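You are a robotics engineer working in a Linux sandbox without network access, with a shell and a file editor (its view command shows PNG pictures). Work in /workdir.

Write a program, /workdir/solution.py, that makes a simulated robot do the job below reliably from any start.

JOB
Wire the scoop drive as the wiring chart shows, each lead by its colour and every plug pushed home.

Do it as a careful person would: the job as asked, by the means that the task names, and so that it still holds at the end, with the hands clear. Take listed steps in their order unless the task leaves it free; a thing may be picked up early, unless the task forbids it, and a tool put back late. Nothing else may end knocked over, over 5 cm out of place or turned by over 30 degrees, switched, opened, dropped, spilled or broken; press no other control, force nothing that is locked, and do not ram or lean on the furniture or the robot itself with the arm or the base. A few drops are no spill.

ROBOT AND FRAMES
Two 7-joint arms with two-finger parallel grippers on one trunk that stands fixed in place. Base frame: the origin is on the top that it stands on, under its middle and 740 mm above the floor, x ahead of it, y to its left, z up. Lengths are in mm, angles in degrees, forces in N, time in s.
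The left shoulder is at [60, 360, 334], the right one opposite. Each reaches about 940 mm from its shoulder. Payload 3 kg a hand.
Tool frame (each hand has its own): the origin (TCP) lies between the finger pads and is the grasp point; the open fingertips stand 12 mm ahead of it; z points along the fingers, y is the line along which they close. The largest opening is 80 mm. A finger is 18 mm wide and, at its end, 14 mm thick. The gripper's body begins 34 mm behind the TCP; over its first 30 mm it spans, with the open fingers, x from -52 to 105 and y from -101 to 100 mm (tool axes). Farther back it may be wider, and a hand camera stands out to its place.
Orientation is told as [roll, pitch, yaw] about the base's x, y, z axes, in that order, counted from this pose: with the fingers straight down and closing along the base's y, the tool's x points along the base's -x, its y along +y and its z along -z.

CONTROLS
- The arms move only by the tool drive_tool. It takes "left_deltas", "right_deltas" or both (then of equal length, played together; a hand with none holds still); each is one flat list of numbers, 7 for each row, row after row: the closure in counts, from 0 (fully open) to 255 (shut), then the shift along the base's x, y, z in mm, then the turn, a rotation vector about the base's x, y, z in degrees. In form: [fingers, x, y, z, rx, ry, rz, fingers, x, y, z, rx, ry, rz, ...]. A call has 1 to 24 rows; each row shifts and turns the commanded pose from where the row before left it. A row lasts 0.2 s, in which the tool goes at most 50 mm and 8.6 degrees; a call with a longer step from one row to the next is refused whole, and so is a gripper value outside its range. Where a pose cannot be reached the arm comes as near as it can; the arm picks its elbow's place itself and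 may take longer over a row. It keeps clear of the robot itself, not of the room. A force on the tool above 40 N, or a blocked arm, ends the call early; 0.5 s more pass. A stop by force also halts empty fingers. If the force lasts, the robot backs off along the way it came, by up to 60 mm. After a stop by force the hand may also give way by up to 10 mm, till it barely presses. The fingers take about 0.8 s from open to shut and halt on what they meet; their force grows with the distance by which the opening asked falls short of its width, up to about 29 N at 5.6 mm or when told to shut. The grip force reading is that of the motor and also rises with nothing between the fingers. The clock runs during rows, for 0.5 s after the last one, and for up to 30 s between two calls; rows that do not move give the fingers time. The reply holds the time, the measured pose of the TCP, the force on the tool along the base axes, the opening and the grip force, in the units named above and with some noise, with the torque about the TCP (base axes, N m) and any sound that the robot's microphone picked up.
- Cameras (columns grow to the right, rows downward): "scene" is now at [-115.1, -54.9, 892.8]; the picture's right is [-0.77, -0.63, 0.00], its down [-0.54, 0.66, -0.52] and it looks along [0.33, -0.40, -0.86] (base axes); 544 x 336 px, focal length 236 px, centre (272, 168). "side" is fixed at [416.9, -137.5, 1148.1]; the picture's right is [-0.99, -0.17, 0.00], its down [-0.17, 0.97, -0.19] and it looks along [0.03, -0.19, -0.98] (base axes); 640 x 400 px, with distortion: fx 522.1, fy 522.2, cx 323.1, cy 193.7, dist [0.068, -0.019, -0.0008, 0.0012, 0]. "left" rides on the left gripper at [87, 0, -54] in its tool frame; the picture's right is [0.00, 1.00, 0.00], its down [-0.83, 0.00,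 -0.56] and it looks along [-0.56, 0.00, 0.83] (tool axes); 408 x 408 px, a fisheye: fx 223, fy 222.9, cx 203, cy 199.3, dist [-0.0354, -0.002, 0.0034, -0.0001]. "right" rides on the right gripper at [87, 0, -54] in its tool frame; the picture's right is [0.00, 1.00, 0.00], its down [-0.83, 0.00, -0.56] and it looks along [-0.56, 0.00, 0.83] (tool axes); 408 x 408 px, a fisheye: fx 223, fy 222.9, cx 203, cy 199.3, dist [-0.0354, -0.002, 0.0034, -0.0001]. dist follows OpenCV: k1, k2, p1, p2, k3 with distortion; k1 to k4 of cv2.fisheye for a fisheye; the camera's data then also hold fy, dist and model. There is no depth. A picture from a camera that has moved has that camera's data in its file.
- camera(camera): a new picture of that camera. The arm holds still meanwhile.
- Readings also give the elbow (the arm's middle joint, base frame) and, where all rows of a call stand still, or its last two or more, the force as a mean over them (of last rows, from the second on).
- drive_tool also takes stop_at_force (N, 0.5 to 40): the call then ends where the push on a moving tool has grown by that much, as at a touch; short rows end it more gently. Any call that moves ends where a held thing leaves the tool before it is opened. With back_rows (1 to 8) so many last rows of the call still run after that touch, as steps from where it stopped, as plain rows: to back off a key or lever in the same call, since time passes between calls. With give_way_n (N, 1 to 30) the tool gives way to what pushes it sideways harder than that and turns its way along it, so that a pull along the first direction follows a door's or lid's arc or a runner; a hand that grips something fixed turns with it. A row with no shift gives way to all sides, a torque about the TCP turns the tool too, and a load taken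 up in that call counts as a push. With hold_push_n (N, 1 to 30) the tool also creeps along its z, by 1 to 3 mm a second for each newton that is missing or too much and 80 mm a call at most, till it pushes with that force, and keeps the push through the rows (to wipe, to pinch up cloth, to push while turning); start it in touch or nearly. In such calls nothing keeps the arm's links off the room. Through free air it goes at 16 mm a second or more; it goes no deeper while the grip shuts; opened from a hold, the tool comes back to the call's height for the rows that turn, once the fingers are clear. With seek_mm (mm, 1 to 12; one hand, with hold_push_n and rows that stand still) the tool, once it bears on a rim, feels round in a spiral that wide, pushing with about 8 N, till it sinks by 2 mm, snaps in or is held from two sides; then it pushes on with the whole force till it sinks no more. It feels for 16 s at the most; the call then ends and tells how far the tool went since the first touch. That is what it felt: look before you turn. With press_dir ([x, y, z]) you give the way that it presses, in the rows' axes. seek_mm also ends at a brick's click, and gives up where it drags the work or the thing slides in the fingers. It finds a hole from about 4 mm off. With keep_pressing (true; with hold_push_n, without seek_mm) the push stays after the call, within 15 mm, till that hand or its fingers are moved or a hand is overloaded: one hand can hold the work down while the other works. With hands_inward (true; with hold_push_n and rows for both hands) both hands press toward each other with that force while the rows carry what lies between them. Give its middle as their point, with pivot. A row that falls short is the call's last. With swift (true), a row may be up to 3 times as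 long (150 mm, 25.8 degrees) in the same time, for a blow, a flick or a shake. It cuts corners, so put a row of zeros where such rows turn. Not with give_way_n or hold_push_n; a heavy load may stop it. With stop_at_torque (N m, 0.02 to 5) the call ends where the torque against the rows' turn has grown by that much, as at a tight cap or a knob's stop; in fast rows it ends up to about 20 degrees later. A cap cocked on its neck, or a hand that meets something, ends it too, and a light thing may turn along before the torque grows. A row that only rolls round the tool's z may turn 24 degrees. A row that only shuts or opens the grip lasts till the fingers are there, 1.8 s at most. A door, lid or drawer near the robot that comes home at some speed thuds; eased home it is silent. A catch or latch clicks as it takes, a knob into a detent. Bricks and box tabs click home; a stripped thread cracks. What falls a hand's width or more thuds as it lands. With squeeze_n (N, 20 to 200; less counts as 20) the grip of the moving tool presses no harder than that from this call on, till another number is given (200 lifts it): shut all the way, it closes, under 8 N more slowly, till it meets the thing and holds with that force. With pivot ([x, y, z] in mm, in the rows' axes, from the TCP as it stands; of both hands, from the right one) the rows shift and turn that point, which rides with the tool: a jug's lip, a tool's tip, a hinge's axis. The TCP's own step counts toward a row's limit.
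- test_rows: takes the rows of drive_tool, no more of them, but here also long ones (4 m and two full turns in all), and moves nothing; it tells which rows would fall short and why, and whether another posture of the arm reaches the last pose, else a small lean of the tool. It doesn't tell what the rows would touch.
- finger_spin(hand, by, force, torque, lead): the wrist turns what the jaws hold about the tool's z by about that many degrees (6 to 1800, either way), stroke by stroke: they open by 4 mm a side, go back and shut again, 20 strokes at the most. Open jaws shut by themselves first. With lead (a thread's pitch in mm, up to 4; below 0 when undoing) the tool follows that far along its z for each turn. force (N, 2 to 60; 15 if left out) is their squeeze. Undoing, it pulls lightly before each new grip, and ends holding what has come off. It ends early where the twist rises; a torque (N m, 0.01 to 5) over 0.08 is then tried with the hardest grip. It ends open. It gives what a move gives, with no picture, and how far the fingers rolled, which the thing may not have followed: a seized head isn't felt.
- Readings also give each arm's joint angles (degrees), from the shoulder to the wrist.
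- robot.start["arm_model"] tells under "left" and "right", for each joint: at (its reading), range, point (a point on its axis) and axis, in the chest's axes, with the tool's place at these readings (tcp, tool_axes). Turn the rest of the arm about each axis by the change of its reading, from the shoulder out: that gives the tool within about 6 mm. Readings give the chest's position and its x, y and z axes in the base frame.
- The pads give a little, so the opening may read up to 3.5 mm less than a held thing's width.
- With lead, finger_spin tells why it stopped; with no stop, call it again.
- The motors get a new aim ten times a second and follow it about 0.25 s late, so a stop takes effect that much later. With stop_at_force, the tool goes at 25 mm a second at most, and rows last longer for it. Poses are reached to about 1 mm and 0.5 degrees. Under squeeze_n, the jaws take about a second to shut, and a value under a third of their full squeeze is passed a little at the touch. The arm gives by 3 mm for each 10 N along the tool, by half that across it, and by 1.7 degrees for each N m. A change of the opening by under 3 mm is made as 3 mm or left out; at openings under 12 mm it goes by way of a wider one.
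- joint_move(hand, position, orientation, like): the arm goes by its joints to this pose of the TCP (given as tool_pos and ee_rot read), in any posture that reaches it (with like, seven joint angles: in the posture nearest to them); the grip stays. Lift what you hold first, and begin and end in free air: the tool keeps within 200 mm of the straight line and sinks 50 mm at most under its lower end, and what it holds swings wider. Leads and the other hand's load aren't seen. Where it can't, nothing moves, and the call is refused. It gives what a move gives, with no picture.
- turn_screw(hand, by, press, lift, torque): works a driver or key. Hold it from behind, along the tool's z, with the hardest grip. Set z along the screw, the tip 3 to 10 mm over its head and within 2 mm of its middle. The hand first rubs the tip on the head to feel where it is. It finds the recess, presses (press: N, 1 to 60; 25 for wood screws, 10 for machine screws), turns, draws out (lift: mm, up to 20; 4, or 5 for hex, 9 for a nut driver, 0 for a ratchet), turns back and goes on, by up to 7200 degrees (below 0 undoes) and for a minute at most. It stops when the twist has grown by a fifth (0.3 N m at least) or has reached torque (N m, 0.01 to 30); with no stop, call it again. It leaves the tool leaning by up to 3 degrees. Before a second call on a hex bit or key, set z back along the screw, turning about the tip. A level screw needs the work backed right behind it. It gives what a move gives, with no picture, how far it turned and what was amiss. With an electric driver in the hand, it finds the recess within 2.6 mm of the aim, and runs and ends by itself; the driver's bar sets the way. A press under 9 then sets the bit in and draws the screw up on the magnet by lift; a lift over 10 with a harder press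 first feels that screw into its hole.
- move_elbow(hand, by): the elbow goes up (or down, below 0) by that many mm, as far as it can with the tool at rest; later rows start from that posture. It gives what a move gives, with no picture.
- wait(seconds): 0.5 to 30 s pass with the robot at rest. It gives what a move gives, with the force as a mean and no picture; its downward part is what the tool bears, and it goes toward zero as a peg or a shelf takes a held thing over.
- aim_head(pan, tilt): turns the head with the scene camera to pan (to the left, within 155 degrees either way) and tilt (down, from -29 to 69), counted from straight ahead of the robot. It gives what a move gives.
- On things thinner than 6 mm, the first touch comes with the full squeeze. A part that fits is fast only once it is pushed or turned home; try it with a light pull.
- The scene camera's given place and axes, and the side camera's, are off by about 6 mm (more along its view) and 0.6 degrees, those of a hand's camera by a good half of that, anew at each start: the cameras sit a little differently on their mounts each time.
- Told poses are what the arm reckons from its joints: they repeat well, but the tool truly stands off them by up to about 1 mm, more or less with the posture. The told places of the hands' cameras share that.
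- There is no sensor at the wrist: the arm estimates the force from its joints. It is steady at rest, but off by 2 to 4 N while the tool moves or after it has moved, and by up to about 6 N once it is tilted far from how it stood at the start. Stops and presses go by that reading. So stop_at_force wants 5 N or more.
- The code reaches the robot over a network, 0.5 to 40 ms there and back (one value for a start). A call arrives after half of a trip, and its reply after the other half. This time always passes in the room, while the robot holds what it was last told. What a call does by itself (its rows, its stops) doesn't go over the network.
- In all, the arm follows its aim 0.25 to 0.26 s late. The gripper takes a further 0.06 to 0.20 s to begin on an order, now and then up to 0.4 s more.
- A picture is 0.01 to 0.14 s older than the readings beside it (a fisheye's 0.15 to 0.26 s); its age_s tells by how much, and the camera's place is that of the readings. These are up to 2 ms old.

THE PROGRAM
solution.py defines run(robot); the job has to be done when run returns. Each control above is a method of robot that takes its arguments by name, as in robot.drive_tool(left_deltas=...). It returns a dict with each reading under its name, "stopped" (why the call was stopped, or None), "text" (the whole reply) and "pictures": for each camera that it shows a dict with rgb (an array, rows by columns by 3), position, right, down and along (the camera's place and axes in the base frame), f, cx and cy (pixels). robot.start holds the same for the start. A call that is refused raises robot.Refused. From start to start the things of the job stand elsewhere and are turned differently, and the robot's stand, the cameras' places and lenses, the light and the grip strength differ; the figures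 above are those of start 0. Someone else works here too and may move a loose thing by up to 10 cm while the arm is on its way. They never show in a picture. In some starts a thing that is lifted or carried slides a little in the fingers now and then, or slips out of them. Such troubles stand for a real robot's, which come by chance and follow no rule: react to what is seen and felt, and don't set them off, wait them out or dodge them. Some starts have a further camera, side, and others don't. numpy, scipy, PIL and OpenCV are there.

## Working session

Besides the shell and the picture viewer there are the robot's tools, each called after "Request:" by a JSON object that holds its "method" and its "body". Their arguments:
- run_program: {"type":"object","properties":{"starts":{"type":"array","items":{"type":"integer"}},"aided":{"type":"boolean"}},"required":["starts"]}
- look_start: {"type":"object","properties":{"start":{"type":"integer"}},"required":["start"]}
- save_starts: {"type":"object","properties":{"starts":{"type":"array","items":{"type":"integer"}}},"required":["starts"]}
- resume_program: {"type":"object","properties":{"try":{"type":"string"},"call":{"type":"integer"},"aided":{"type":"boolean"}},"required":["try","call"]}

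Start 0 reads:
clock: 0.0
left_tool_pos: [484.3, -13.9, 362.6]
left_ee_rot: [0.1, 0.2, 0.0]
left_force: [0.0, 0.0, 0.0]
left_wrist_torque: [0.0, 0.0, 0.0]
left_opening: 80.0
left_grasp_force: 0.2
left_joint angles: [36.8, 1.9, 4.6, 111.5, -0.1, 66.8, 41.5]
left_elbow: [129.9, 299.2, 646.9]
right_tool_pos: [416.2, -515.1, 298.7]
right_ee_rot: [0.0, 0.0, 0.1]
right_force: [0.0, 0.0, 0.0]
right_wrist_torque: [0.0, 0.0, 0.0]
right_opening: 80.0
right_grasp_force: 0.0
right_joint angles: [-25.2, -25.8, 1.6, 150.1, 0.8, 55.6, -24.3]
right_elbow: [3.9, -331.0, 654.0]
chest position: [0.3, 0.1, 334.1]
chest axes: [[1.0, 0.0004, 0.0], [-0.0004, 1.0, 0.0], [0.0, 0.0, 1.0]]
head pan, tilt: [-50.7, 58.9]
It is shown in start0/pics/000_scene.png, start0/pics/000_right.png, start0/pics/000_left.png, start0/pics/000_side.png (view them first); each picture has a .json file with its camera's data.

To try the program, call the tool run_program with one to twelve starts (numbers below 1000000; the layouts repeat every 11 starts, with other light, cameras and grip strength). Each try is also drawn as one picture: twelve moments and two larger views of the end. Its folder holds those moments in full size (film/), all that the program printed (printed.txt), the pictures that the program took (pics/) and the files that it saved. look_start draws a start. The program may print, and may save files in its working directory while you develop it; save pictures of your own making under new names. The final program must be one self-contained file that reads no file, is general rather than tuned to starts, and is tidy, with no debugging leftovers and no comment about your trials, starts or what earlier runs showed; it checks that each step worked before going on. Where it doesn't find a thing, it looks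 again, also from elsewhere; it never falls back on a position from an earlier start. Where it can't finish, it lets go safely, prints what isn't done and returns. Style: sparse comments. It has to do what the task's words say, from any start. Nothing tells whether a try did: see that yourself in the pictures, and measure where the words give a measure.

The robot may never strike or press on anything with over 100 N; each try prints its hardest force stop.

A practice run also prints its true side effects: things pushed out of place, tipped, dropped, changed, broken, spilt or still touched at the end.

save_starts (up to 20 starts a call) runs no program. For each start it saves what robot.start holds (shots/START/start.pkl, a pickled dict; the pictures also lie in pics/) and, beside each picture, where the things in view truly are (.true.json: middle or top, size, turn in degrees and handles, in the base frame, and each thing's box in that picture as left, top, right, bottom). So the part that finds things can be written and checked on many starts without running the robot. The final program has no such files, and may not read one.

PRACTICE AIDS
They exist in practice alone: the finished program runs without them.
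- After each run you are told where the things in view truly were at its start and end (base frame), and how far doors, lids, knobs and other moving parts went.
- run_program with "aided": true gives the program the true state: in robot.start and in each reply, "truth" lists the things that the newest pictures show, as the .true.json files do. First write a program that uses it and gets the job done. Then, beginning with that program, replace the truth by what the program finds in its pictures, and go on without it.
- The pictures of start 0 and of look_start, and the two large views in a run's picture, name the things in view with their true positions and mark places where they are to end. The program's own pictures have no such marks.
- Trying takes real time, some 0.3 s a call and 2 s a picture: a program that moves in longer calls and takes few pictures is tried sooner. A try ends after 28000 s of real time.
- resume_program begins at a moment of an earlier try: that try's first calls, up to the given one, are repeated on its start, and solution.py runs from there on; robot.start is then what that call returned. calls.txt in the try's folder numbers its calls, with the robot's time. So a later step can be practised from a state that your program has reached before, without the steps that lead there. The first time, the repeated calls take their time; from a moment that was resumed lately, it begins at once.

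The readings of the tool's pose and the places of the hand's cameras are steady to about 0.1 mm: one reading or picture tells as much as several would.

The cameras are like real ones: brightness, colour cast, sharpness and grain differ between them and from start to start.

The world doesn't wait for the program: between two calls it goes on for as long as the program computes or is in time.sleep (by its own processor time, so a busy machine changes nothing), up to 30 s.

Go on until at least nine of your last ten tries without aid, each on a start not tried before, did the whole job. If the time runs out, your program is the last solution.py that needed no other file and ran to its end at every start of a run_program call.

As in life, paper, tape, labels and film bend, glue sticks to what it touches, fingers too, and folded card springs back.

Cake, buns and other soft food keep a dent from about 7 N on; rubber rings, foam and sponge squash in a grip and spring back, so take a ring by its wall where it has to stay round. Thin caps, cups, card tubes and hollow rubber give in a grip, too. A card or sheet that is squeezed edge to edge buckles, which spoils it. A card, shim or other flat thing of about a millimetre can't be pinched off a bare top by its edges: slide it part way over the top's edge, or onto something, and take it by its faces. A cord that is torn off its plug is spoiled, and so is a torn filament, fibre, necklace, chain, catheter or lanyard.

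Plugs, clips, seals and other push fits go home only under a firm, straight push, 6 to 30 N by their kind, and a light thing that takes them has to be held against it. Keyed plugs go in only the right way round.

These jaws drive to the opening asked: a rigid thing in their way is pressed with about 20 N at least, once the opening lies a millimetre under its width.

```bash
cd /workdir; ls -laR . | head -60; cat start0/pics/*.json | head -200; nproc; free -g
```

```text
.:
total 16
drwxr-xr-x  4 agent agent 4096 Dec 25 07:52 .
drwxr-xr-x 22 root  root  4096 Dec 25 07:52 ..
drwxr-xr-x  2 agent agent 4096 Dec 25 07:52 pics
drwxr-xr-x  3 agent agent 4096 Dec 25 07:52 start0

./pics:
total 8
drwxr-xr-x 2 agent agent 4096 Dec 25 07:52 .
drwxr-xr-x 4 agent agent 4096 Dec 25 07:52 ..

./start0:
total 12
drwxr-xr-x 3 agent agent 4096 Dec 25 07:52 .
drwxr-xr-x 4 agent agent 4096 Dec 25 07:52 ..
drwxr-xr-x 2 agent agent 4096 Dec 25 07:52 pics

./start0/pics:
total 1112
drwxr-xr-x 2 agent agent   4096 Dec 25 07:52 .
drwxr-xr-x 3 agent agent   4096 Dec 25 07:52 ..
-rw-r--r-- 1 agent agent    271 Jan  1  1970 000_left.json
-rw-r--r-- 1 agent agent 265837 Jan  1  1970 000_left.png
-rw-r--r-- 1 agent agent    271 Jan  1  1970 000_right.json
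-rw-r--r-- 1 agent agent 253582 Jan  1  1970 000_right.png
-rw-r--r-- 1 agent agent    196 Jan  1  1970 000_scene.json
-rw-r--r-- 1 agent agent 260778 Jan  1  1970 000_scene.png
-rw-r--r-- 1 agent agent    274 Jan  1  1970 000_side.json
-rw-r--r-- 1 agent agent 331450 Jan  1  1970 000_side.png
{"position": [397.7, -15.0, 416.3], "right": [0.0002, 1.0, -0.0002], "down": [0.8287, -0.0001, 0.5597], "along": [0.5597, -0.0003, -0.8287], "f": 223.0, "cx": 203.0, "cy": 199.3, "fy": 222.9, "dist": [-0.0354, -0.002, 0.0034, -0.0001], "model": "fisheye", "age_s": 0.228}{"position": [329.6, -516.0, 352.5], "right": [0.0003, 1.0, -0.0018], "down": [0.8267, 0.0008, 0.5626], "along": [0.5626, -0.0017, -0.8267], "f": 223.0, "cx": 203.0, "cy": 199.3, "fy": 222.9, "dist": [-0.0354, -0.002, 0.0034, -0.0001], "model": "fisheye", "age_s": 0.243}{"position": [-115.1, -54.9, 892.8], "right": [-0.7739, -0.6334, 0.0], "down": [-0.5424, 0.6627, -0.5163], "along": [0.327, -0.3996, -0.8564], "f": 235.6, "cx": 272.0, "cy": 168.0, "age_s": 0.046}{"position": [416.9, -137.5, 1148.1], "right": [-0.9856, -0.169, 0.0], "down": [-0.1658, 0.9669, -0.1937], "along": [0.0327, -0.1909, -0.9811], "f": 522.1, "cx": 323.1, "cy": 193.7, "fy": 522.2, "dist": [0.068, -0.019, -0.0008, 0.0012, 0], "model": "radial", "age_s": 0.101}2
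               total        used        free      shared  buff/cache   available
Mem:               3           0           3           0           0           3
Swap:              0           0           0
```

View /workdir/start0/pics/000_scene.png

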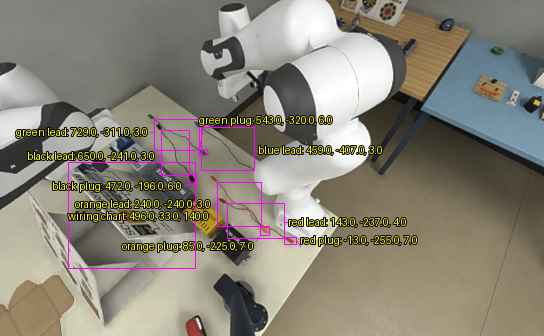

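View /workdir/start0/pics/000_right.png

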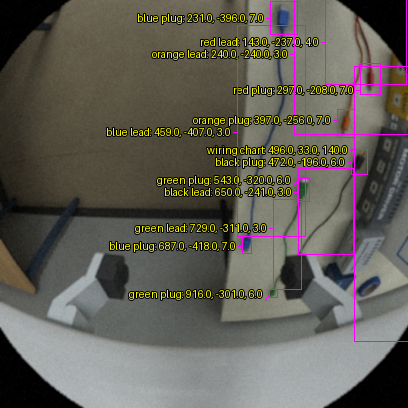

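View /workdir/start0/pics/000_left.png

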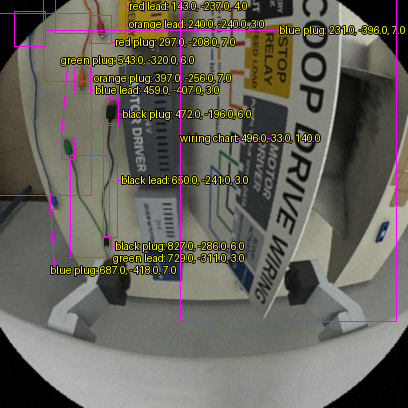

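View /workdir/start0/pics/000_side.png

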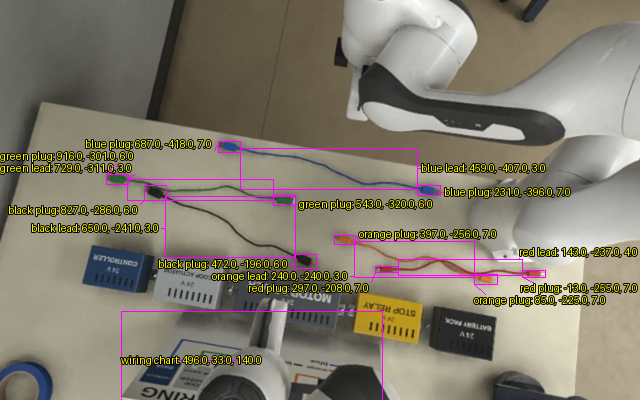

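Request:
{"method": "save_starts", "body": {"starts": [0,1,2,3,4,5,6,7,8,9,10,11,12,13,14,15,16,17,18,19]}}

```text
shots/0: start.pkl, pics/000_scene.true.json, pics/000_right.true.json, pics/000_left.true.json, pics/000_side.true.json
shots/1: start.pkl, pics/000_scene.true.json, pics/000_right.true.json, pics/000_left.true.json, pics/000_side.true.json
shots/2: start.pkl, pics/000_scene.true.json, pics/000_right.true.json, pics/000_left.true.json, pics/000_side.true.json
shots/3: start.pkl, pics/000_scene.true.json, pics/000_right.true.json, pics/000_left.true.json, pics/000_side.true.json
shots/4: start.pkl, pics/000_scene.true.json, pics/000_right.true.json, pics/000_left.true.json, pics/000_side.true.json
shots/5: start.pkl, pics/000_scene.true.json, pics/000_right.true.json, pics/000_left.true.json, pics/000_side.true.json
shots/6: start.pkl, pics/000_scene.true.json, pics/000_right.true.json, pics/000_left.true.json, pics/000_side.true.json
shots/7: start.pkl, pics/000_scene.true.json, pics/000_right.true.json, pics/000_left.true.json, pics/000_side.true.json
shots/8: start.pkl, pics/000_scene.true.json, pics/000_right.true.json, pics/000_left.true.json, pics/000_side.true.json
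shots/9: start.pkl, pics/000_scene.true.json, pics/000_right.true.json, pics/000_left.true.json, pics/000_side.true.json
shots/10: start.pkl, pics/000_scene.true.json, pics/000_right.true.json, pics/000_left.true.json, pics/000_side.true.json
shots/11: start.pkl, pics/000_scene.true.json, pics/000_right.true.json, pics/000_left.true.json, pics/000_side.true.json
shots/12: start.pkl, pics/000_scene.true.json, pics/000_right.true.json, pics/000_left.true.json, pics/000_side.true.json
shots/13: start.pkl, pics/000_scene.true.json, pics/000_right.true.json, pics/000_left.true.json, pics/000_side.true.json
shots/14: start.pkl, pics/000_scene.true.json, pics/000_right.true.json, pics/000_left.true.json, pics/000_side.true.json
shots/15: start.pkl, pics/000_scene.true.json, pics/000_right.true.json, pics/000_left.true.json, pics/000_side.true.json
shots/16: start.pkl, pics/000_scene.true.json, pics/000_right.true.json, pics/000_left.true.json, pics/000_side.true.json
shots/17: start.pkl, pics/000_scene.true.json, pics/000_right.true.json, pics/000_left.true.json, pics/000_side.true.json
shots/18: start.pkl, pics/000_scene.true.json, pics/000_right.true.json, pics/000_left.true.json, pics/000_side.true.json
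shots/19: start.pkl, pics/000_scene.true.json, pics/000_right.true.json, pics/000_left.true.json, pics/000_side.true.json
```

Request:
{"method": "look_start", "body": {"start": 1}}

```text
clock: 0.0
left_tool_pos: [621.6, -33.2, 337.2]
left_ee_rot: [0.0, 0.0, 0.0]
left_force: [0.0, 0.0, 0.0]
left_wrist_torque: [0.0, 0.0, 0.0]
left_opening: 80.1
left_grasp_force: 0.0
left_joint angles: [30.7, 24.8, 5.4, 83.6, -2.4, 71.7, 36.3]
left_elbow: [234.0, 247.9, 586.0]
right_tool_pos: [446.1, -441.1, 342.4]
right_ee_rot: [0.0, -0.1, 0.0]
right_force: [0.0, 0.0, 0.0]
right_wrist_torque: [0.0, 0.0, 0.0]
right_opening: 80.1
right_grasp_force: 0.0
right_joint angles: [-11.7, -27.5, -0.2, 144.9, -0.1, 62.5, -11.8]
right_elbow: [-11.2, -345.2, 652.1]
chest position: [0.1, 0.1, 334.2]
chest axes: [[1.0, 0.0004, 0.0], [-0.0004, 1.0, 0.0], [0.0, 0.0, 1.0]]
head pan, tilt: [-29.5, 54.2]
pictures: runs/002_start1/pics/000_scene.png, runs/002_start1/pics/000_right.png, runs/002_start1/pics/000_left.png, runs/002_start1/pics/000_side.png
```

```bash
cd /workdir; ls -R shots/0; cat shots/0/pics/000_side.true.json; echo; python3 -c "
import pickle
d=pickle.load(open('shots/0/start.pkl','rb'))
for k,v in d.items():
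    if k=='pictures':
        for c,p in v.items(): print(c,{a:(b.shape if a=='rgb' else b) for a,b in p.items()})
    else: print(k,repr(v))
"; python3 -V; pip list 2>/dev/null
```

```text
shots/0:
pics
start.pkl

shots/0/pics:
000_left.json
000_left.png
000_left.true.json
000_right.json
000_right.png
000_right.true.json
000_scene.json
000_scene.png
000_scene.true.json
000_side.json
000_side.png
000_side.true.json
{"time_s": 0.0, "things": [{"name": "red lead", "centre": [143.0, -237.0, 4.0], "corners": [[8.0, -251.0, 7.0], [8.0, -251.0, 7.0], [275.0, -211.0, 7.0], [275.0, -211.0, 7.0]], "top_z": 7.0, "box": [398, 259, 522, 275]}, {"name": "red plug", "centre": [-13.0, -255.0, 7.0], "size": [13.0, 13.0, 48.0], "yaw": 99.0, "tilt": 90, "foot_top_z": [0.0, 13.0], "box": [522, 270, 545, 277]}, {"name": "red plug", "centre": [297.0, -208.0, 7.0], "size": [13.0, 13.0, 48.0], "yaw": -81.0, "tilt": 90, "foot_top_z": [0.0, 13.0], "box": [375, 266, 398, 272]}, {"name": "orange lead", "centre": [240.0, -240.0, 3.0], "corners": [[106.0, -227.0, 7.0], [375.0, -254.0, 7.0], [375.0, -254.0, 7.0], [106.0, -227.0, 7.0]], "top_z": 7.0, "box": [354, 241, 474, 277]}, {"name": "orange plug", "centre": [85.0, -225.0, 7.0], "size": [13.0, 13.0, 48.0], "yaw": 84.0, "tilt": 90, "foot_top_z": [0.0, 13.0], "box": [474, 274, 497, 284]}, {"name": "orange plug", "centre": [397.0, -256.0, 7.0], "size": [13.0, 13.0, 48.0], "yaw": -96.0, "tilt": 90, "foot_top_z": [0.0, 13.0], "box": [334, 235, 355, 244]}, {"name": "black lead", "centre": [650.0, -241.0, 3.0], "corners": [[495.0, -202.0, 6.0], [805.0, -280.0, 6.0], [805.0, -280.0, 6.0], [495.0, -202.0, 6.0]], "top_z": 6.0, "box": [165, 196, 295, 257]}, {"name": "black plug", "centre": [472.0, -196.0, 6.0], "size": [19.0, 12.0, 50.0], "yaw": 76.0, "tilt":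 90, "foot_top_z": [0.0, 12.0], "box": [294, 254, 316, 268]}, {"name": "black plug", "centre": [827.0, -286.0, 6.0], "size": [19.0, 12.0, 50.0], "yaw": -104.0, "tilt": 90, "foot_top_z": [0.0, 12.0], "box": [144, 185, 166, 200]}, {"name": "green lead", "centre": [729.0, -311.0, 3.0], "corners": [[564.0, -318.0, 6.0], [564.0, -318.0, 6.0], [894.0, -303.0, 6.0], [894.0, -303.0, 6.0]], "top_z": 6.0, "box": [127, 179, 273, 200]}, {"name": "green plug", "centre": [543.0, -320.0, 6.0], "size": [17.0, 11.0, 47.0], "yaw": 93.0, "tilt": 90, "foot_top_z": [0.0, 11.0], "box": [273, 195, 295, 205]}, {"name": "green plug", "centre": [916.0, -301.0, 6.0], "size": [17.0, 11.0, 47.0], "yaw": -87.0, "tilt": 90, "foot_top_z": [0.0, 11.0], "box": [106, 174, 128, 184]}, {"name": "blue lead", "centre": [459.0, -407.0, 3.0], "corners": [[254.0, -397.0, 7.0], [664.0, -417.0, 7.0], [664.0, -417.0, 7.0], [254.0, -397.0, 7.0]], "top_z": 7.0, "box": [240, 148, 417, 189]}, {"name": "blue plug", "centre": [231.0, -396.0, 7.0], "size": [16.0, 14.0, 51.0], "yaw": 87.0, "tilt": 90, "foot_top_z": [0.0, 14.0], "box": [417, 185, 440, 195]}, {"name": "blue plug", "centre": [687.0, -418.0, 7.0], "size": [16.0, 14.0, 51.0], "yaw": -93.0, "tilt": 90, "foot_top_z": [0.0, 14.0], "box": [218, 141, 240, 152]}, {"name": "wiring chart", "centre": [496.0, 33.0, 140.0], "size": [420.0, 165.0, 279.0], "yaw": 0.0, "tilt": 0, "foot_top_z": [0.0, 279.0], "box": [121, 311, 382, 404]}]}
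stopped None
text 'clock: 0.0\nleft_tool_pos: [484.3, -13.9, 362.6]\nleft_ee_rot: [0.1, 0.2, 0.0]\nleft_force: [0.0, 0.0, 0.0]\nleft_wrist_torque: [0.0, 0.0, 0.0]\nleft_opening: 80.0\nleft_grasp_force: 0.2\nleft_joint angles: [36.8, 1.9, 4.6, 111.5, -0.1, 66.8, 41.5]\nleft_elbow: [129.9, 299.2, 646.9]\nright_tool_pos: [416.2, -515.1, 298.7]\nright_ee_rot: [0.0, 0.0, 0.1]\nright_force: [0.0, 0.0, 0.0]\nright_wrist_torque: [0.0, 0.0, 0.0]\nright_opening: 80.0\nright_grasp_force: 0.0\nright_joint angles: [-25.2, -25.8, 1.6, 150.1, 0.8, 55.6, -24.3]\nright_elbow: [3.9, -331.0, 654.0]\nchest position: [0.3, 0.1, 334.1]\nchest axes: [[1.0, 0.0004, 0.0], [-0.0004, 1.0, 0.0], [0.0, 0.0, 1.0]]\nhead pan, tilt: [-50.7, 58.9]'
clock 0.0
left_tool_pos [484.3, -13.9, 362.6]
left_ee_rot [0.1, 0.2, 0.0]
left_force [0.0, 0.0, 0.0]
left_wrist_torque [0.0, 0.0, 0.0]
left_opening 80.0
left_grasp_force 0.2
left_joint angles [36.8, 1.9, 4.6, 111.5, -0.1, 66.8, 41.5]
left_elbow [129.9, 299.2, 646.9]
right_tool_pos [416.2, -515.1, 298.7]
right_ee_rot [0.0, 0.0, 0.1]
right_force [0.0, 0.0, 0.0]
right_wrist_torque [0.0, 0.0, 0.0]
right_opening 80.0
right_grasp_force 0.0
right_joint angles [-25.2, -25.8, 1.6, 150.1, 0.8, 55.6, -24.3]
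right_elbow [3.9, -331.0, 654.0]
chest position [0.3, 0.1, 334.1]
chest axes [[1.0, 0.0004, 0.0], [-0.0004, 1.0, 0.0], [0.0, 0.0, 1.0]]
head pan, tilt [-50.7, 58.9]
scene {'position': array([-115.1,  -54.9,  892.8]), 'right': array([-0.7739, -0.6334,  0.    ]), 'down': array([-0.5424,  0.6627, -0.5163]), 'along': array([ 0.327 , -0.3996, -0.8564]), 'f': 235.6, 'cx': 272.0, 'cy': 168.0, 'age_s': 0.046, 'rgb': (336, 544, 3)}
right {'position': array([ 329.6, -516. ,  352.5]), 'right': array([ 3.0e-04,  1.0e+00, -1.8e-03]), 'down': array([8.267e-01, 8.000e-04, 5.626e-01]), 'along': array([ 0.5626, -0.0017, -0.8267]), 'f': 223.0, 'cx': 203.0, 'cy': 199.3, 'fy': 222.9, 'dist': array([-0.0354, -0.002 ,  0.0034, -0.0001]), 'model': 'fisheye', 'age_s': 0.243, 'rgb': (408, 408, 3)}
left {'position': array([397.7, -15. , 416.3]), 'right': array([ 2.e-04,  1.e+00, -2.e-04]), 'down': array([ 8.287e-01, -1.000e-04,  5.597e-01]), 'along': array([ 5.597e-01, -3.000e-04, -8.287e-01]), 'f': 223.0, 'cx': 203.0, 'cy': 199.3, 'fy': 222.9, 'dist': array([-0.0354, -0.002 ,  0.0034, -0.0001]), 'model': 'fisheye', 'age_s': 0.228, 'rgb': (408, 408, 3)}
side {'position': array([ 416.9, -137.5, 1148.1]), 'right': array([-0.9856, -0.169 ,  0.    ]), 'down': array([-0.1658,  0.9669, -0.1937]), 'along': array([ 0.0327, -0.1909, -0.9811]), 'f': 522.1, 'cx': 323.1, 'cy': 193.7, 'fy': 522.2, 'dist': array([ 0.068 , -0.019 , -0.0008,  0.0012,  0.    ]), 'model': 'radial', 'age_s': 0.101, 'rgb': (400, 640, 3)}
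arm_model {'left': {'at': [36.84, 1.91, 4.6, 111.52, -0.09, 66.75, 41.5], 'range': [[-164.0, 164.0], [-99.0, 99.0], [-164.0, 164.0], [6.0, 174.0], [-164.0, 164.0], [-33.0, 179.0], [-209.0, 119.0]], 'point': [[60.0, 360.0, 0.0], [60.0, 360.0, 0.0], [68.4, 353.7, 315.9], [130.2, 299.1, 313.1], [418.9, 44.1, 236.1], [418.9, 44.1, 236.1], [484.5, -14.1, 128.9]], 'axis': [[0.0, 0.0, -1.0], [0.5996, 0.8003, 0.0], [-0.0267, 0.02, -0.9994], [0.6618, 0.7497, -0.0027], [-0.6872, 0.608, 0.3976], [0.6622, 0.7493, -0.0012], [0.0032, -0.0012, 1.0]], 'slides': [False, False, False, False, False, False, False], 'tcp': [484.1, -14.0, 28.9], 'tool_axes': [[-1.0, -0.0004, 0.0032], [-0.0004, 1.0, 0.0012], [-0.0032, 0.0012, -1.0]]}, 'right': {'at': [-25.2, -25.75, 1.6, 150.13, 0.84, 55.6, -24.27], 'range': [[-164.0, 164.0], [-99.0, 99.0], [-164.0, 164.0], [6.0, 174.0], [-164.0, 164.0], [-33.0, 179.0], [-209.0, 119.0]], 'point': [[60.0, -360.0, 0.0], [60.0, -360.0, 0.0], [-64.2, -301.5, 284.6], [3.9, -331.1, 320.5], [335.9, -479.2, 171.7], [335.9, -479.2, 171.7], [416.2, -515.3, 64.7]], 'axis': [[0.0, 0.0, 1.0], [0.4258, 0.9048, 0.0], [-0.3932, 0.185, 0.9007], [0.4029, 0.9152, -0.0121], [0.7526, -0.3388, -0.5647], [0.4105, 0.9119, -0.0001], [0.0002, -0.0002, -1.0]], 'slides': [False, False, False, False, False, False, False], 'tcp': [416.2, -515.3, -35.3], 'tool_axes': [[-1.0, -0.0006, -0.0002], [-0.0006, 1.0, -0.0002], [0.0002, -0.0002, -1.0]]}}
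Python 3.13.15
```

```bash
cd /workdir; mkdir -p v; cat > mont.py <<'E'
import sys,cv2,numpy as np
def mont(ims,cols,scale=1,labels=None):
    ims=[cv2.resize(i,None,fx=scale,fy=scale,interpolation=cv2.INTER_CUBIC if scale>1 else cv2.INTER_AREA) if scale!=1 else i for i in ims]
    h=max(i.shape[0] for i in ims);w=max(i.shape[1] for i in ims)
    rows=(len(ims)+cols-1)//cols
    out=np.zeros((rows*h,cols*w,3),np.uint8)
    for k,i in enumerate(ims):
        y,x=k//cols*h,k%cols*w
        out[y:y+i.shape[0],x:x+i.shape[1]]=i if i.ndim==3 else i[...,None]
        if labels: cv2.putText(out,str(labels[k]),(x+3,y+14),0,0.5,(0,255,255),1)
    return out
if __name__=='__main__':
    out,cols,scale=sys.argv[1],int(sys.argv[2]),float(sys.argv[3])
    fs=sys.argv[4:]
    cv2.imwrite(out,mont([cv2.imread(f) for f in fs],cols,scale,[f[-30:] for f in fs]))
E
python3 mont.py v/a.png 3 1 shots/{0,1,2,3,4,5,6,7,8,9,10,11}/pics/000_side.png
python3 mont.py v/b.png 3 1 shots/{0,1,2,3,4,5,6,7,8,9,10,11}/pics/000_scene.png
python3 -c "import cv2,scipy,numpy,PIL;print(cv2.__version__,scipy.__version__,numpy.__version__,PIL.__version__)"; python3 -c "import torch" ; python3 -c "import sklearn"; python3 -c "import matplotlib"; which gcc g++ cc; fc-list | head
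```

```text
4.12.0 1.16.1 2.3.5 12.3.0Traceback (most recent call last):
  File "<string>", line 1, in <module>
    import torch
ModuleNotFoundError: No module named 'torch'
Traceback (most recent call last):
  File "<string>", line 1, in <module>
    import sklearn
ModuleNotFoundError: No module named 'sklearn'
Traceback (most recent call last):
  File "<string>", line 1, in <module>
    import matplotlib
ModuleNotFoundError: No module named 'matplotlib'
which: no gcc in (/usr/local/sbin:/usr/local/bin:/usr/sbin:/usr/bin:/sbin:/bin)
which: no g++ in (/usr/local/sbin:/usr/local/bin:/usr/sbin:/usr/bin:/sbin:/bin)
which: no cc in (/usr/local/sbin:/usr/local/bin:/usr/sbin:/usr/bin:/sbin:/bin)
bash: fc-list: command not found
```

View /workdir/v/a.png

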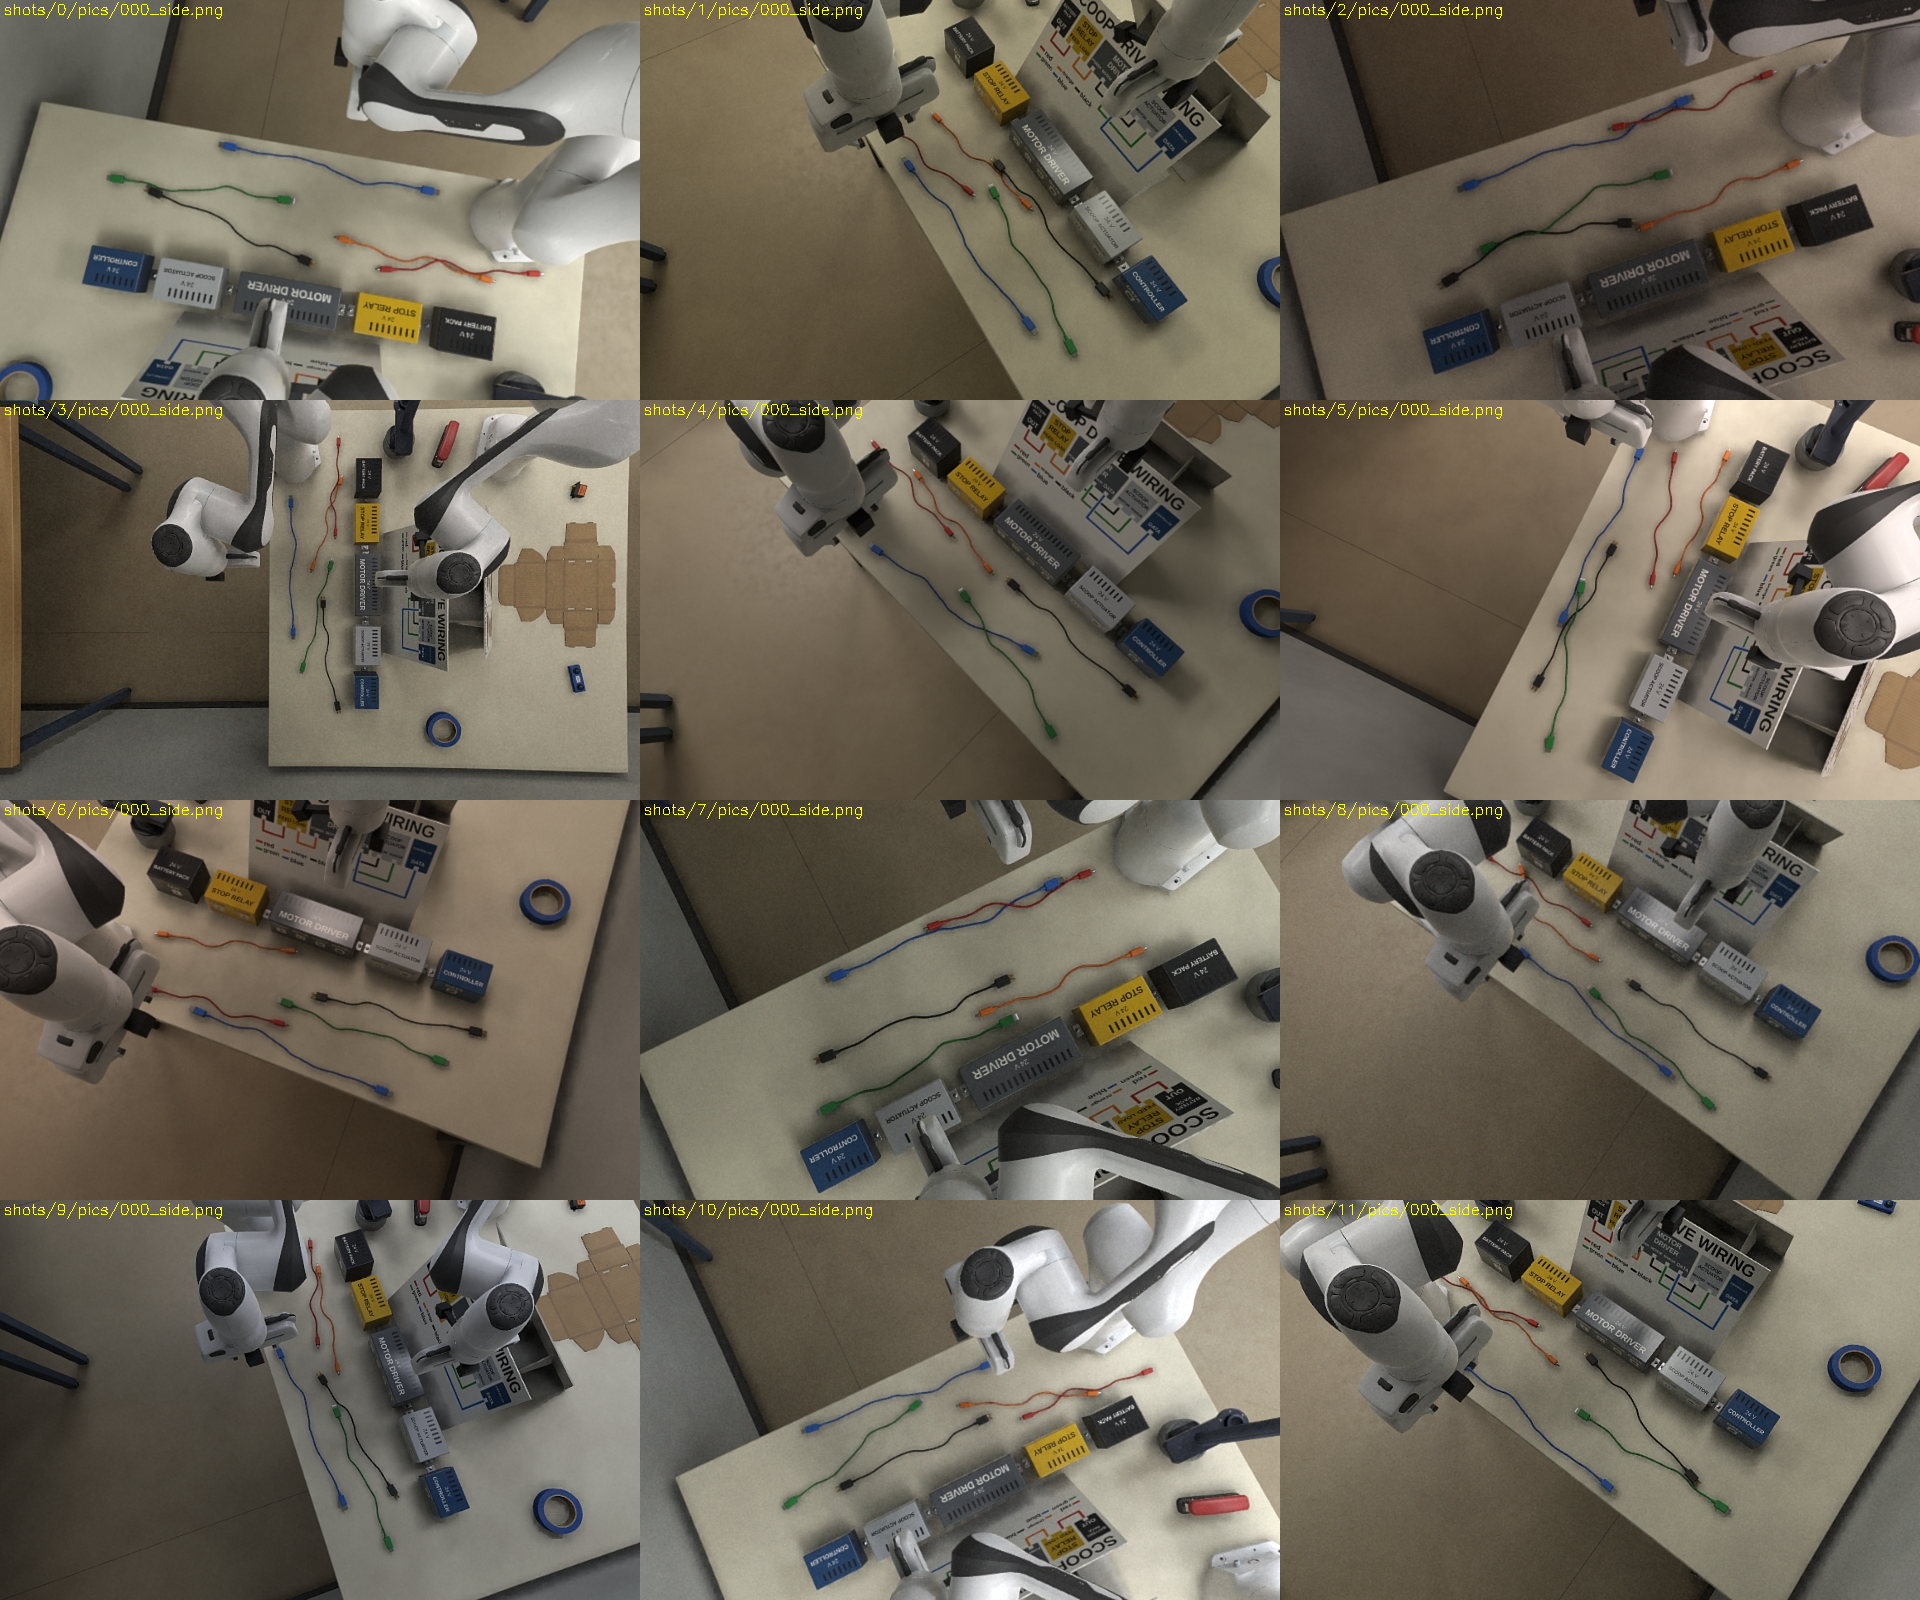

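View /workdir/v/b.png

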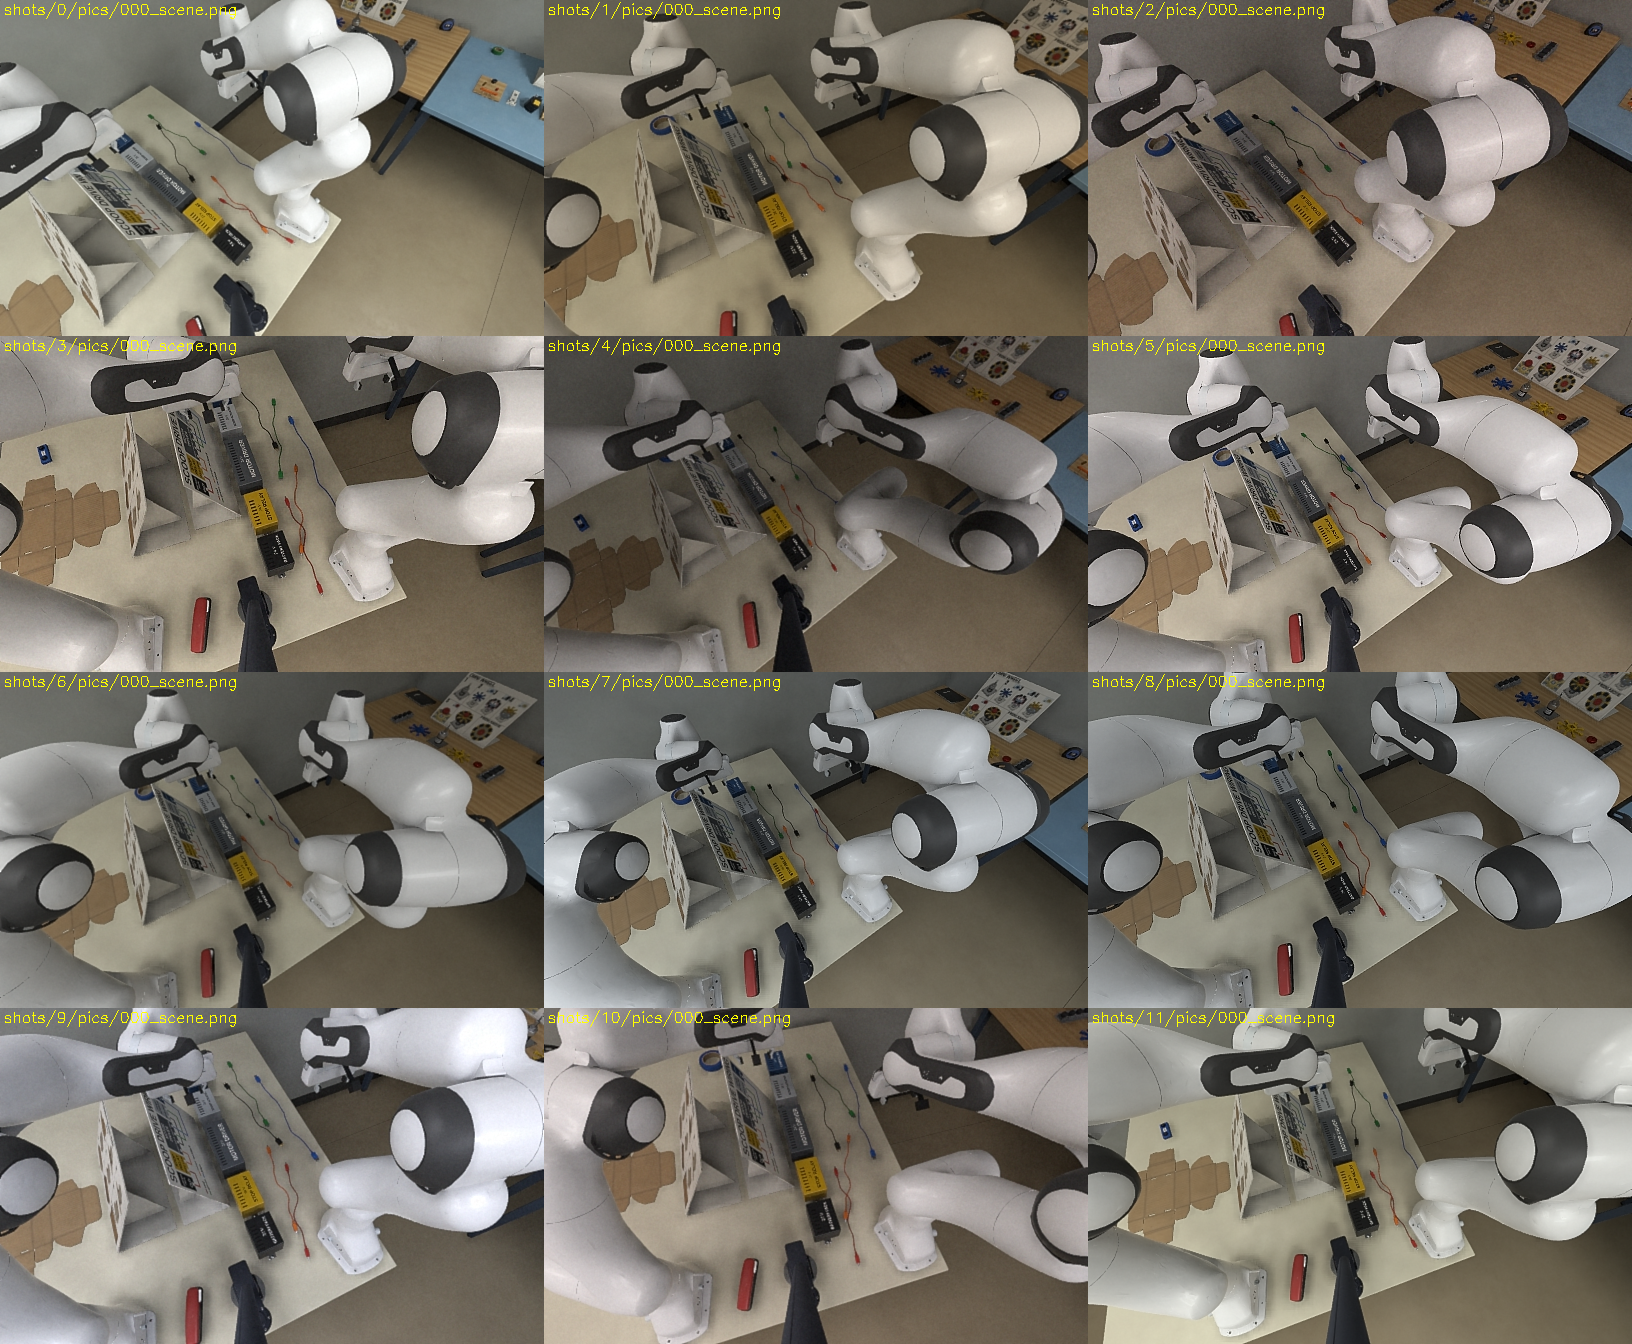

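```bash
cd /workdir; cat > tr.py <<'E'
import json,glob,sys
def truth(s):
    out={}
    for f in glob.glob(f'shots/{s}/pics/*.true.json'):
        for t in json.load(open(f))['things']:
            out[(t['name'],tuple(t.get('centre',[])))]=t
    return [out[k] for k in sorted(out)]
if __name__=='__main__':
  for s in range(20):
    print('---',s)
    for t in truth(s):
        if 'lead' in t['name']: continue
        print(' ',t['name'],[int(v) for v in t['centre']],t.get('yaw'),t.get('tilt'),t.get('size') if s<3 or 'plug' not in t['name'] else t['size'][:2],end=';')
    print()
E
python3 tr.py | sed 's/\.0//g'
```

```text
--- 0
  black plug [472, -196, 6] 76 90 [19, 12, 50];  black plug [827, -286, 6] -104 90 [19, 12, 50];  blue plug [231, -396, 7] 87 90 [16, 14, 51];  blue plug [687, -418, 7] -93 90 [16, 14, 51];  green plug [543, -320, 6] 93 90 [17, 11, 47];  green plug [916, -301, 6] -87 90 [17, 11, 47];  orange plug [85, -225, 7] 84 90 [13, 13, 48];  orange plug [397, -256, 7] -96 90 [13, 13, 48];  red plug [-13, -255, 7] 99 90 [13, 13, 48];  red plug [297, -208, 7] -81 90 [13, 13, 48];  wiring chart [496, 33, 140] 0 0 [420, 165, 279];
--- 1
  black plug [488, -211, 6] 95 90 [19, 12, 50];  black plug [853, -180, 6] -85 90 [19, 12, 50];  blue plug [375, -398, 7] 95 90 [16, 14, 51];  blue plug [830, -358, 7] -85 90 [16, 14, 51];  green plug [541, -259, 6] 82 90 [17, 11, 47];  green plug [910, -310, 6] -98 90 [17, 11, 47];  orange plug [297, -274, 7] 102 90 [13, 13, 48];  orange plug [604, -211, 7] -78 90 [13, 13, 48];  red plug [207, -410, 7] 109 90 [13, 13, 48];  red plug [505, -310, 7] -71 90 [13, 13, 48];  wiring chart [512, 37, 140] 1 0 [420, 165, 279];
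--- 2
  black plug [493, -269, 6] 72 90 [19, 12, 50];  black plug [849, -274, 7] -76 84 [19, 12, 50];  blue plug [305, -464, 7] 93 90 [16, 14, 51];  blue plug [760, -438, 7] -86 90 [16, 14, 51];  green plug [395, -336, 6] 86 90 [17, 11, 47];  green plug [762, -310, 6] -87 90 [17, 11, 47];  orange plug [144, -273, 7] 94 90 [13, 13, 48];  orange plug [456, -250, 7] -85 90 [13, 13, 48];  red plug [129, -461, 7] 92 90 [13, 13, 48];  red plug [443, -456, 7] -94 89 [13, 13, 48];  wiring chart [490, -16, 140] 0 0 [420, 165, 279];
--- 3
  black plug [556, -257, 6] 92 90 [19, 12];  black plug [918, -205, 6] -77 90 [19, 12];  blue plug [201, -371, 7] 91 90 [16, 14];  blue plug [658, -362, 7] -89 90 [16, 14];  green plug [420, -231, 6] 75 90 [17, 11];  green plug [781, -328, 6] -105 90 [17, 11];  orange plug [127, -197, 7] 72 90 [13, 13];  orange plug [425, -294, 7] -108 90 [13, 13];  red plug [-9, -205, 7] 88 90 [13, 13];  red plug [305, -214, 7] -92 90 [13, 13];  wiring chart [518, 38, 140] 0 0 [420, 165, 279];
--- 4
  black plug [524, -214, 6] 91 90 [19, 12];  black plug [889, -206, 6] -89 90 [19, 12];  blue plug [219, -398, 7] 101 90 [16, 14];  blue plug [663, -304, 7] -74 90 [16, 14];  green plug [463, -321, 6] 80 89 [17, 11];  green plug [825, -402, 6] -105 90 [17, 11];  orange plug [140, -182, 7] 81 90 [13, 13];  orange plug [450, -229, 7] -99 90 [13, 13];  red plug [-1, -204, 7] 85 90 [13, 13];  red plug [311, -232, 7] -95 90 [13, 13];  wiring chart [490, 34, 140] 0 0 [420, 165, 279];
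--- 5
  black plug [444, -347, 6] 88 90 [19, 12];  black plug [810, -363, 6] -93 90 [19, 12];  blue plug [193, -393, 7] 92 90 [16, 14];  blue plug [649, -379, 7] -88 90 [16, 14];  green plug [563, -372, 6] 105 87 [17, 11];  green plug [922, -275, 6] -75 90 [17, 11];  orange plug [106, -193, 7] 92 90 [13, 13];  orange plug [419, -181, 7] -88 90 [13, 13];  red plug [166, -308, 7] 106 90 [13, 13];  red plug [468, -223, 7] -74 90 [13, 13];  wiring chart [490, 34, 140] 0 0 [420, 165, 279];
--- 6
  black plug [562, -264, 6] 98 90 [19, 12];  black plug [924, -213, 6] -82 90 [19, 12];  blue plug [310, -400, 7] 88 90 [16, 14];  blue plug [766, -418, 7] -92 90 [16, 14];  green plug [492, -307, 6] 90 90 [17, 11];  green plug [865, -307, 6] -90 90 [17, 11];  orange plug [145, -254, 7] 103 90 [13, 13];  orange plug [450, -182, 7] -77 90 [13, 13];  red plug [181, -389, 7] 96 90 [13, 13];  red plug [493, -358, 7] -84 90 [13, 13];  wiring chart [490, 34, 140] 0 0 [420, 165, 279];
--- 7
  black plug [441, -259, 6] 86 90 [19, 12];  black plug [806, -284, 6] -94 90 [19, 12];  blue plug [266, -386, 7] 86 90 [16, 14];  blue plug [722, -415, 7] -94 90 [16, 14];  green plug [471, -187, 6] 89 90 [17, 11];  green plug [844, -195, 6] -91 90 [17, 11];  orange plug [185, -192, 7] 85 90 [13, 13];  orange plug [497, -222, 7] -95 90 [13, 13];  red plug [199, -375, 7] 82 90 [13, 13];  red plug [510, -418, 7] -98 90 [13, 13];  wiring chart [490, 34, 140] 0 0 [420, 165, 279];
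--- 8
  black plug [519, -259, 6] 90 90 [19, 12];  black plug [885, -258, 6] -90 90 [19, 12];  blue plug [245, -355, 7] 86 90 [16, 14];  blue plug [701, -387, 7] -94 90 [16, 14];  green plug [452, -332, 6] 81 90 [17, 11];  green plug [821, -389, 6] -99 90 [17, 11];  orange plug [106, -181, 11] 52 89 [13, 13];  orange plug [395, -260, 7] -81 90 [13, 13];  red plug [9, -203, 7] 92 90 [13, 13];  red plug [324, -197, 7] -93 90 [13, 13];  wiring chart [490, 34, 140] 0 0 [420, 165, 279];
--- 9
  black plug [451, -312, 6] 103 90 [19, 12];  black plug [808, -231, 6] -77 90 [19, 12];  blue plug [336, -406, 7] 95 90 [16, 14];  blue plug [792, -369, 7] -85 90 [16, 14];  green plug [557, -305, 6] 92 90 [17, 11];  green plug [930, -290, 6] -88 90 [17, 11];  orange plug [122, -215, 7] 82 90 [13, 13];  orange plug [432, -260, 7] -98 90 [13, 13];  red plug [32, -212, 7] 76 90 [13, 13];  red plug [336, -289, 7] -104 90 [13, 13];  wiring chart [490, 34, 140] 0 0 [420, 165, 279];
--- 10
  black plug [405, -249, 6] 89 90 [19, 12];  black plug [771, -253, 6] -91 90 [19, 12];  blue plug [336, -368, 7] 84 90 [16, 14];  blue plug [791, -413, 7] -96 90 [16, 14];  green plug [541, -354, 6] 103 90 [17, 11];  green plug [905, -273, 6] -77 90 [17, 11];  orange plug [135, -191, 7] 69 90 [13, 13];  orange plug [429, -302, 7] -111 90 [13, 13];  red plug [-11, -181, 7] 85 90 [13, 13];  red plug [301, -210, 7] -95 90 [13, 13];  wiring chart [495, 35, 140] 1 0 [420, 165, 279];
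--- 11
  black plug [472, -196, 6] 76 90 [19, 12];  black plug [827, -286, 6] -104 90 [19, 12];  blue plug [231, -396, 7] 87 90 [16, 14];  blue plug [687, -418, 7] -93 90 [16, 14];  green plug [543, -320, 6] 93 90 [17, 11];  green plug [916, -301, 6] -87 90 [17, 11];  orange plug [85, -225, 7] 84 90 [13, 13];  orange plug [397, -256, 7] -96 90 [13, 13];  red plug [-13, -255, 7] 99 90 [13, 13];  red plug [297, -208, 7] -81 90 [13, 13];  wiring chart [496, 33, 140] 0 0 [420, 165, 279];
--- 12
  black plug [488, -211, 6] 95 90 [19, 12];  black plug [853, -180, 6] -85 90 [19, 12];  blue plug [375, -398, 7] 95 90 [16, 14];  blue plug [830, -358, 7] -85 90 [16, 14];  green plug [541, -259, 6] 82 90 [17, 11];  green plug [910, -310, 6] -98 90 [17, 11];  orange plug [297, -274, 7] 102 90 [13, 13];  orange plug [604, -211, 7] -78 90 [13, 13];  red plug [207, -410, 7] 109 90 [13, 13];  red plug [505, -310, 7] -71 90 [13, 13];  wiring chart [512, 37, 140] 1 0 [420, 165, 279];
--- 13
  black plug [493, -269, 6] 72 90 [19, 12];  black plug [849, -274, 7] -76 84 [19, 12];  blue plug [305, -464, 7] 93 90 [16, 14];  blue plug [760, -438, 7] -86 90 [16, 14];  green plug [395, -336, 6] 86 90 [17, 11];  green plug [762, -310, 6] -87 90 [17, 11];  orange plug [144, -273, 7] 94 90 [13, 13];  orange plug [456, -250, 7] -85 90 [13, 13];  red plug [129, -461, 7] 92 90 [13, 13];  red plug [443, -456, 7] -94 89 [13, 13];  wiring chart [490, -16, 140] 0 0 [420, 165, 279];
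--- 14
  black plug [556, -257, 6] 92 90 [19, 12];  black plug [918, -205, 6] -77 90 [19, 12];  blue plug [201, -371, 7] 91 90 [16, 14];  blue plug [658, -362, 7] -89 90 [16, 14];  green plug [420, -231, 6] 75 90 [17, 11];  green plug [781, -328, 6] -105 90 [17, 11];  orange plug [127, -197, 7] 72 90 [13, 13];  orange plug [425, -294, 7] -108 90 [13, 13];  red plug [-9, -205, 7] 88 90 [13, 13];  red plug [305, -214, 7] -92 90 [13, 13];  wiring chart [518, 38, 140] 0 0 [420, 165, 279];
--- 15
  black plug [524, -214, 6] 91 90 [19, 12];  black plug [889, -206, 6] -89 90 [19, 12];  blue plug [219, -398, 7] 101 90 [16, 14];  blue plug [663, -304, 7] -74 90 [16, 14];  green plug [463, -321, 6] 80 89 [17, 11];  green plug [825, -402, 6] -105 90 [17, 11];  orange plug [140, -182, 7] 81 90 [13, 13];  orange plug [450, -229, 7] -99 90 [13, 13];  red plug [-1, -204, 7] 85 90 [13, 13];  red plug [311, -232, 7] -95 90 [13, 13];  wiring chart [490, 34, 140] 0 0 [420, 165, 279];
--- 16
  black plug [444, -347, 6] 88 90 [19, 12];  black plug [810, -363, 6] -93 90 [19, 12];  blue plug [193, -393, 7] 92 90 [16, 14];  blue plug [649, -379, 7] -88 90 [16, 14];  green plug [563, -372, 6] 105 87 [17, 11];  green plug [922, -275, 6] -75 90 [17, 11];  orange plug [106, -193, 7] 92 90 [13, 13];  orange plug [419, -181, 7] -88 90 [13, 13];  red plug [166, -308, 7] 106 90 [13, 13];  red plug [468, -223, 7] -74 90 [13, 13];  wiring chart [490, 34, 140] 0 0 [420, 165, 279];
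--- 17
  black plug [562, -264, 6] 98 90 [19, 12];  black plug [924, -213, 6] -82 90 [19, 12];  blue plug [310, -400, 7] 88 90 [16, 14];  blue plug [766, -418, 7] -92 90 [16, 14];  green plug [492, -307, 6] 90 90 [17, 11];  green plug [865, -307, 6] -90 90 [17, 11];  orange plug [145, -254, 7] 103 90 [13, 13];  orange plug [450, -182, 7] -77 90 [13, 13];  red plug [181, -389, 7] 96 90 [13, 13];  red plug [493, -358, 7] -84 90 [13, 13];  wiring chart [490, 34, 140] 0 0 [420, 165, 279];
--- 18
  black plug [441, -259, 6] 86 90 [19, 12];  black plug [806, -284, 6] -94 90 [19, 12];  blue plug [266, -386, 7] 86 90 [16, 14];  blue plug [722, -415, 7] -94 90 [16, 14];  green plug [471, -187, 6] 89 90 [17, 11];  green plug [844, -195, 6] -91 90 [17, 11];  orange plug [185, -192, 7] 85 90 [13, 13];  orange plug [497, -222, 7] -95 90 [13, 13];  red plug [199, -375, 7] 82 90 [13, 13];  red plug [510, -418, 7] -98 90 [13, 13];  wiring chart [490, 34, 140] 0 0 [420, 165, 279];
--- 19
  black plug [519, -259, 6] 90 90 [19, 12];  black plug [885, -258, 6] -90 90 [19, 12];  blue plug [245, -355, 7] 86 90 [16, 14];  blue plug [701, -387, 7] -94 90 [16, 14];  green plug [452, -332, 6] 81 90 [17, 11];  green plug [821, -389, 6] -99 90 [17, 11];  orange plug [106, -181, 11] 52 89 [13, 13];  orange plug [395, -260, 7] -81 90 [13, 13];  red plug [9, -203, 7] 92 90 [13, 13];  red plug [324, -197, 7] -93 90 [13, 13];  wiring chart [490, 34, 140] 0 0 [420, 165, 279];
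```

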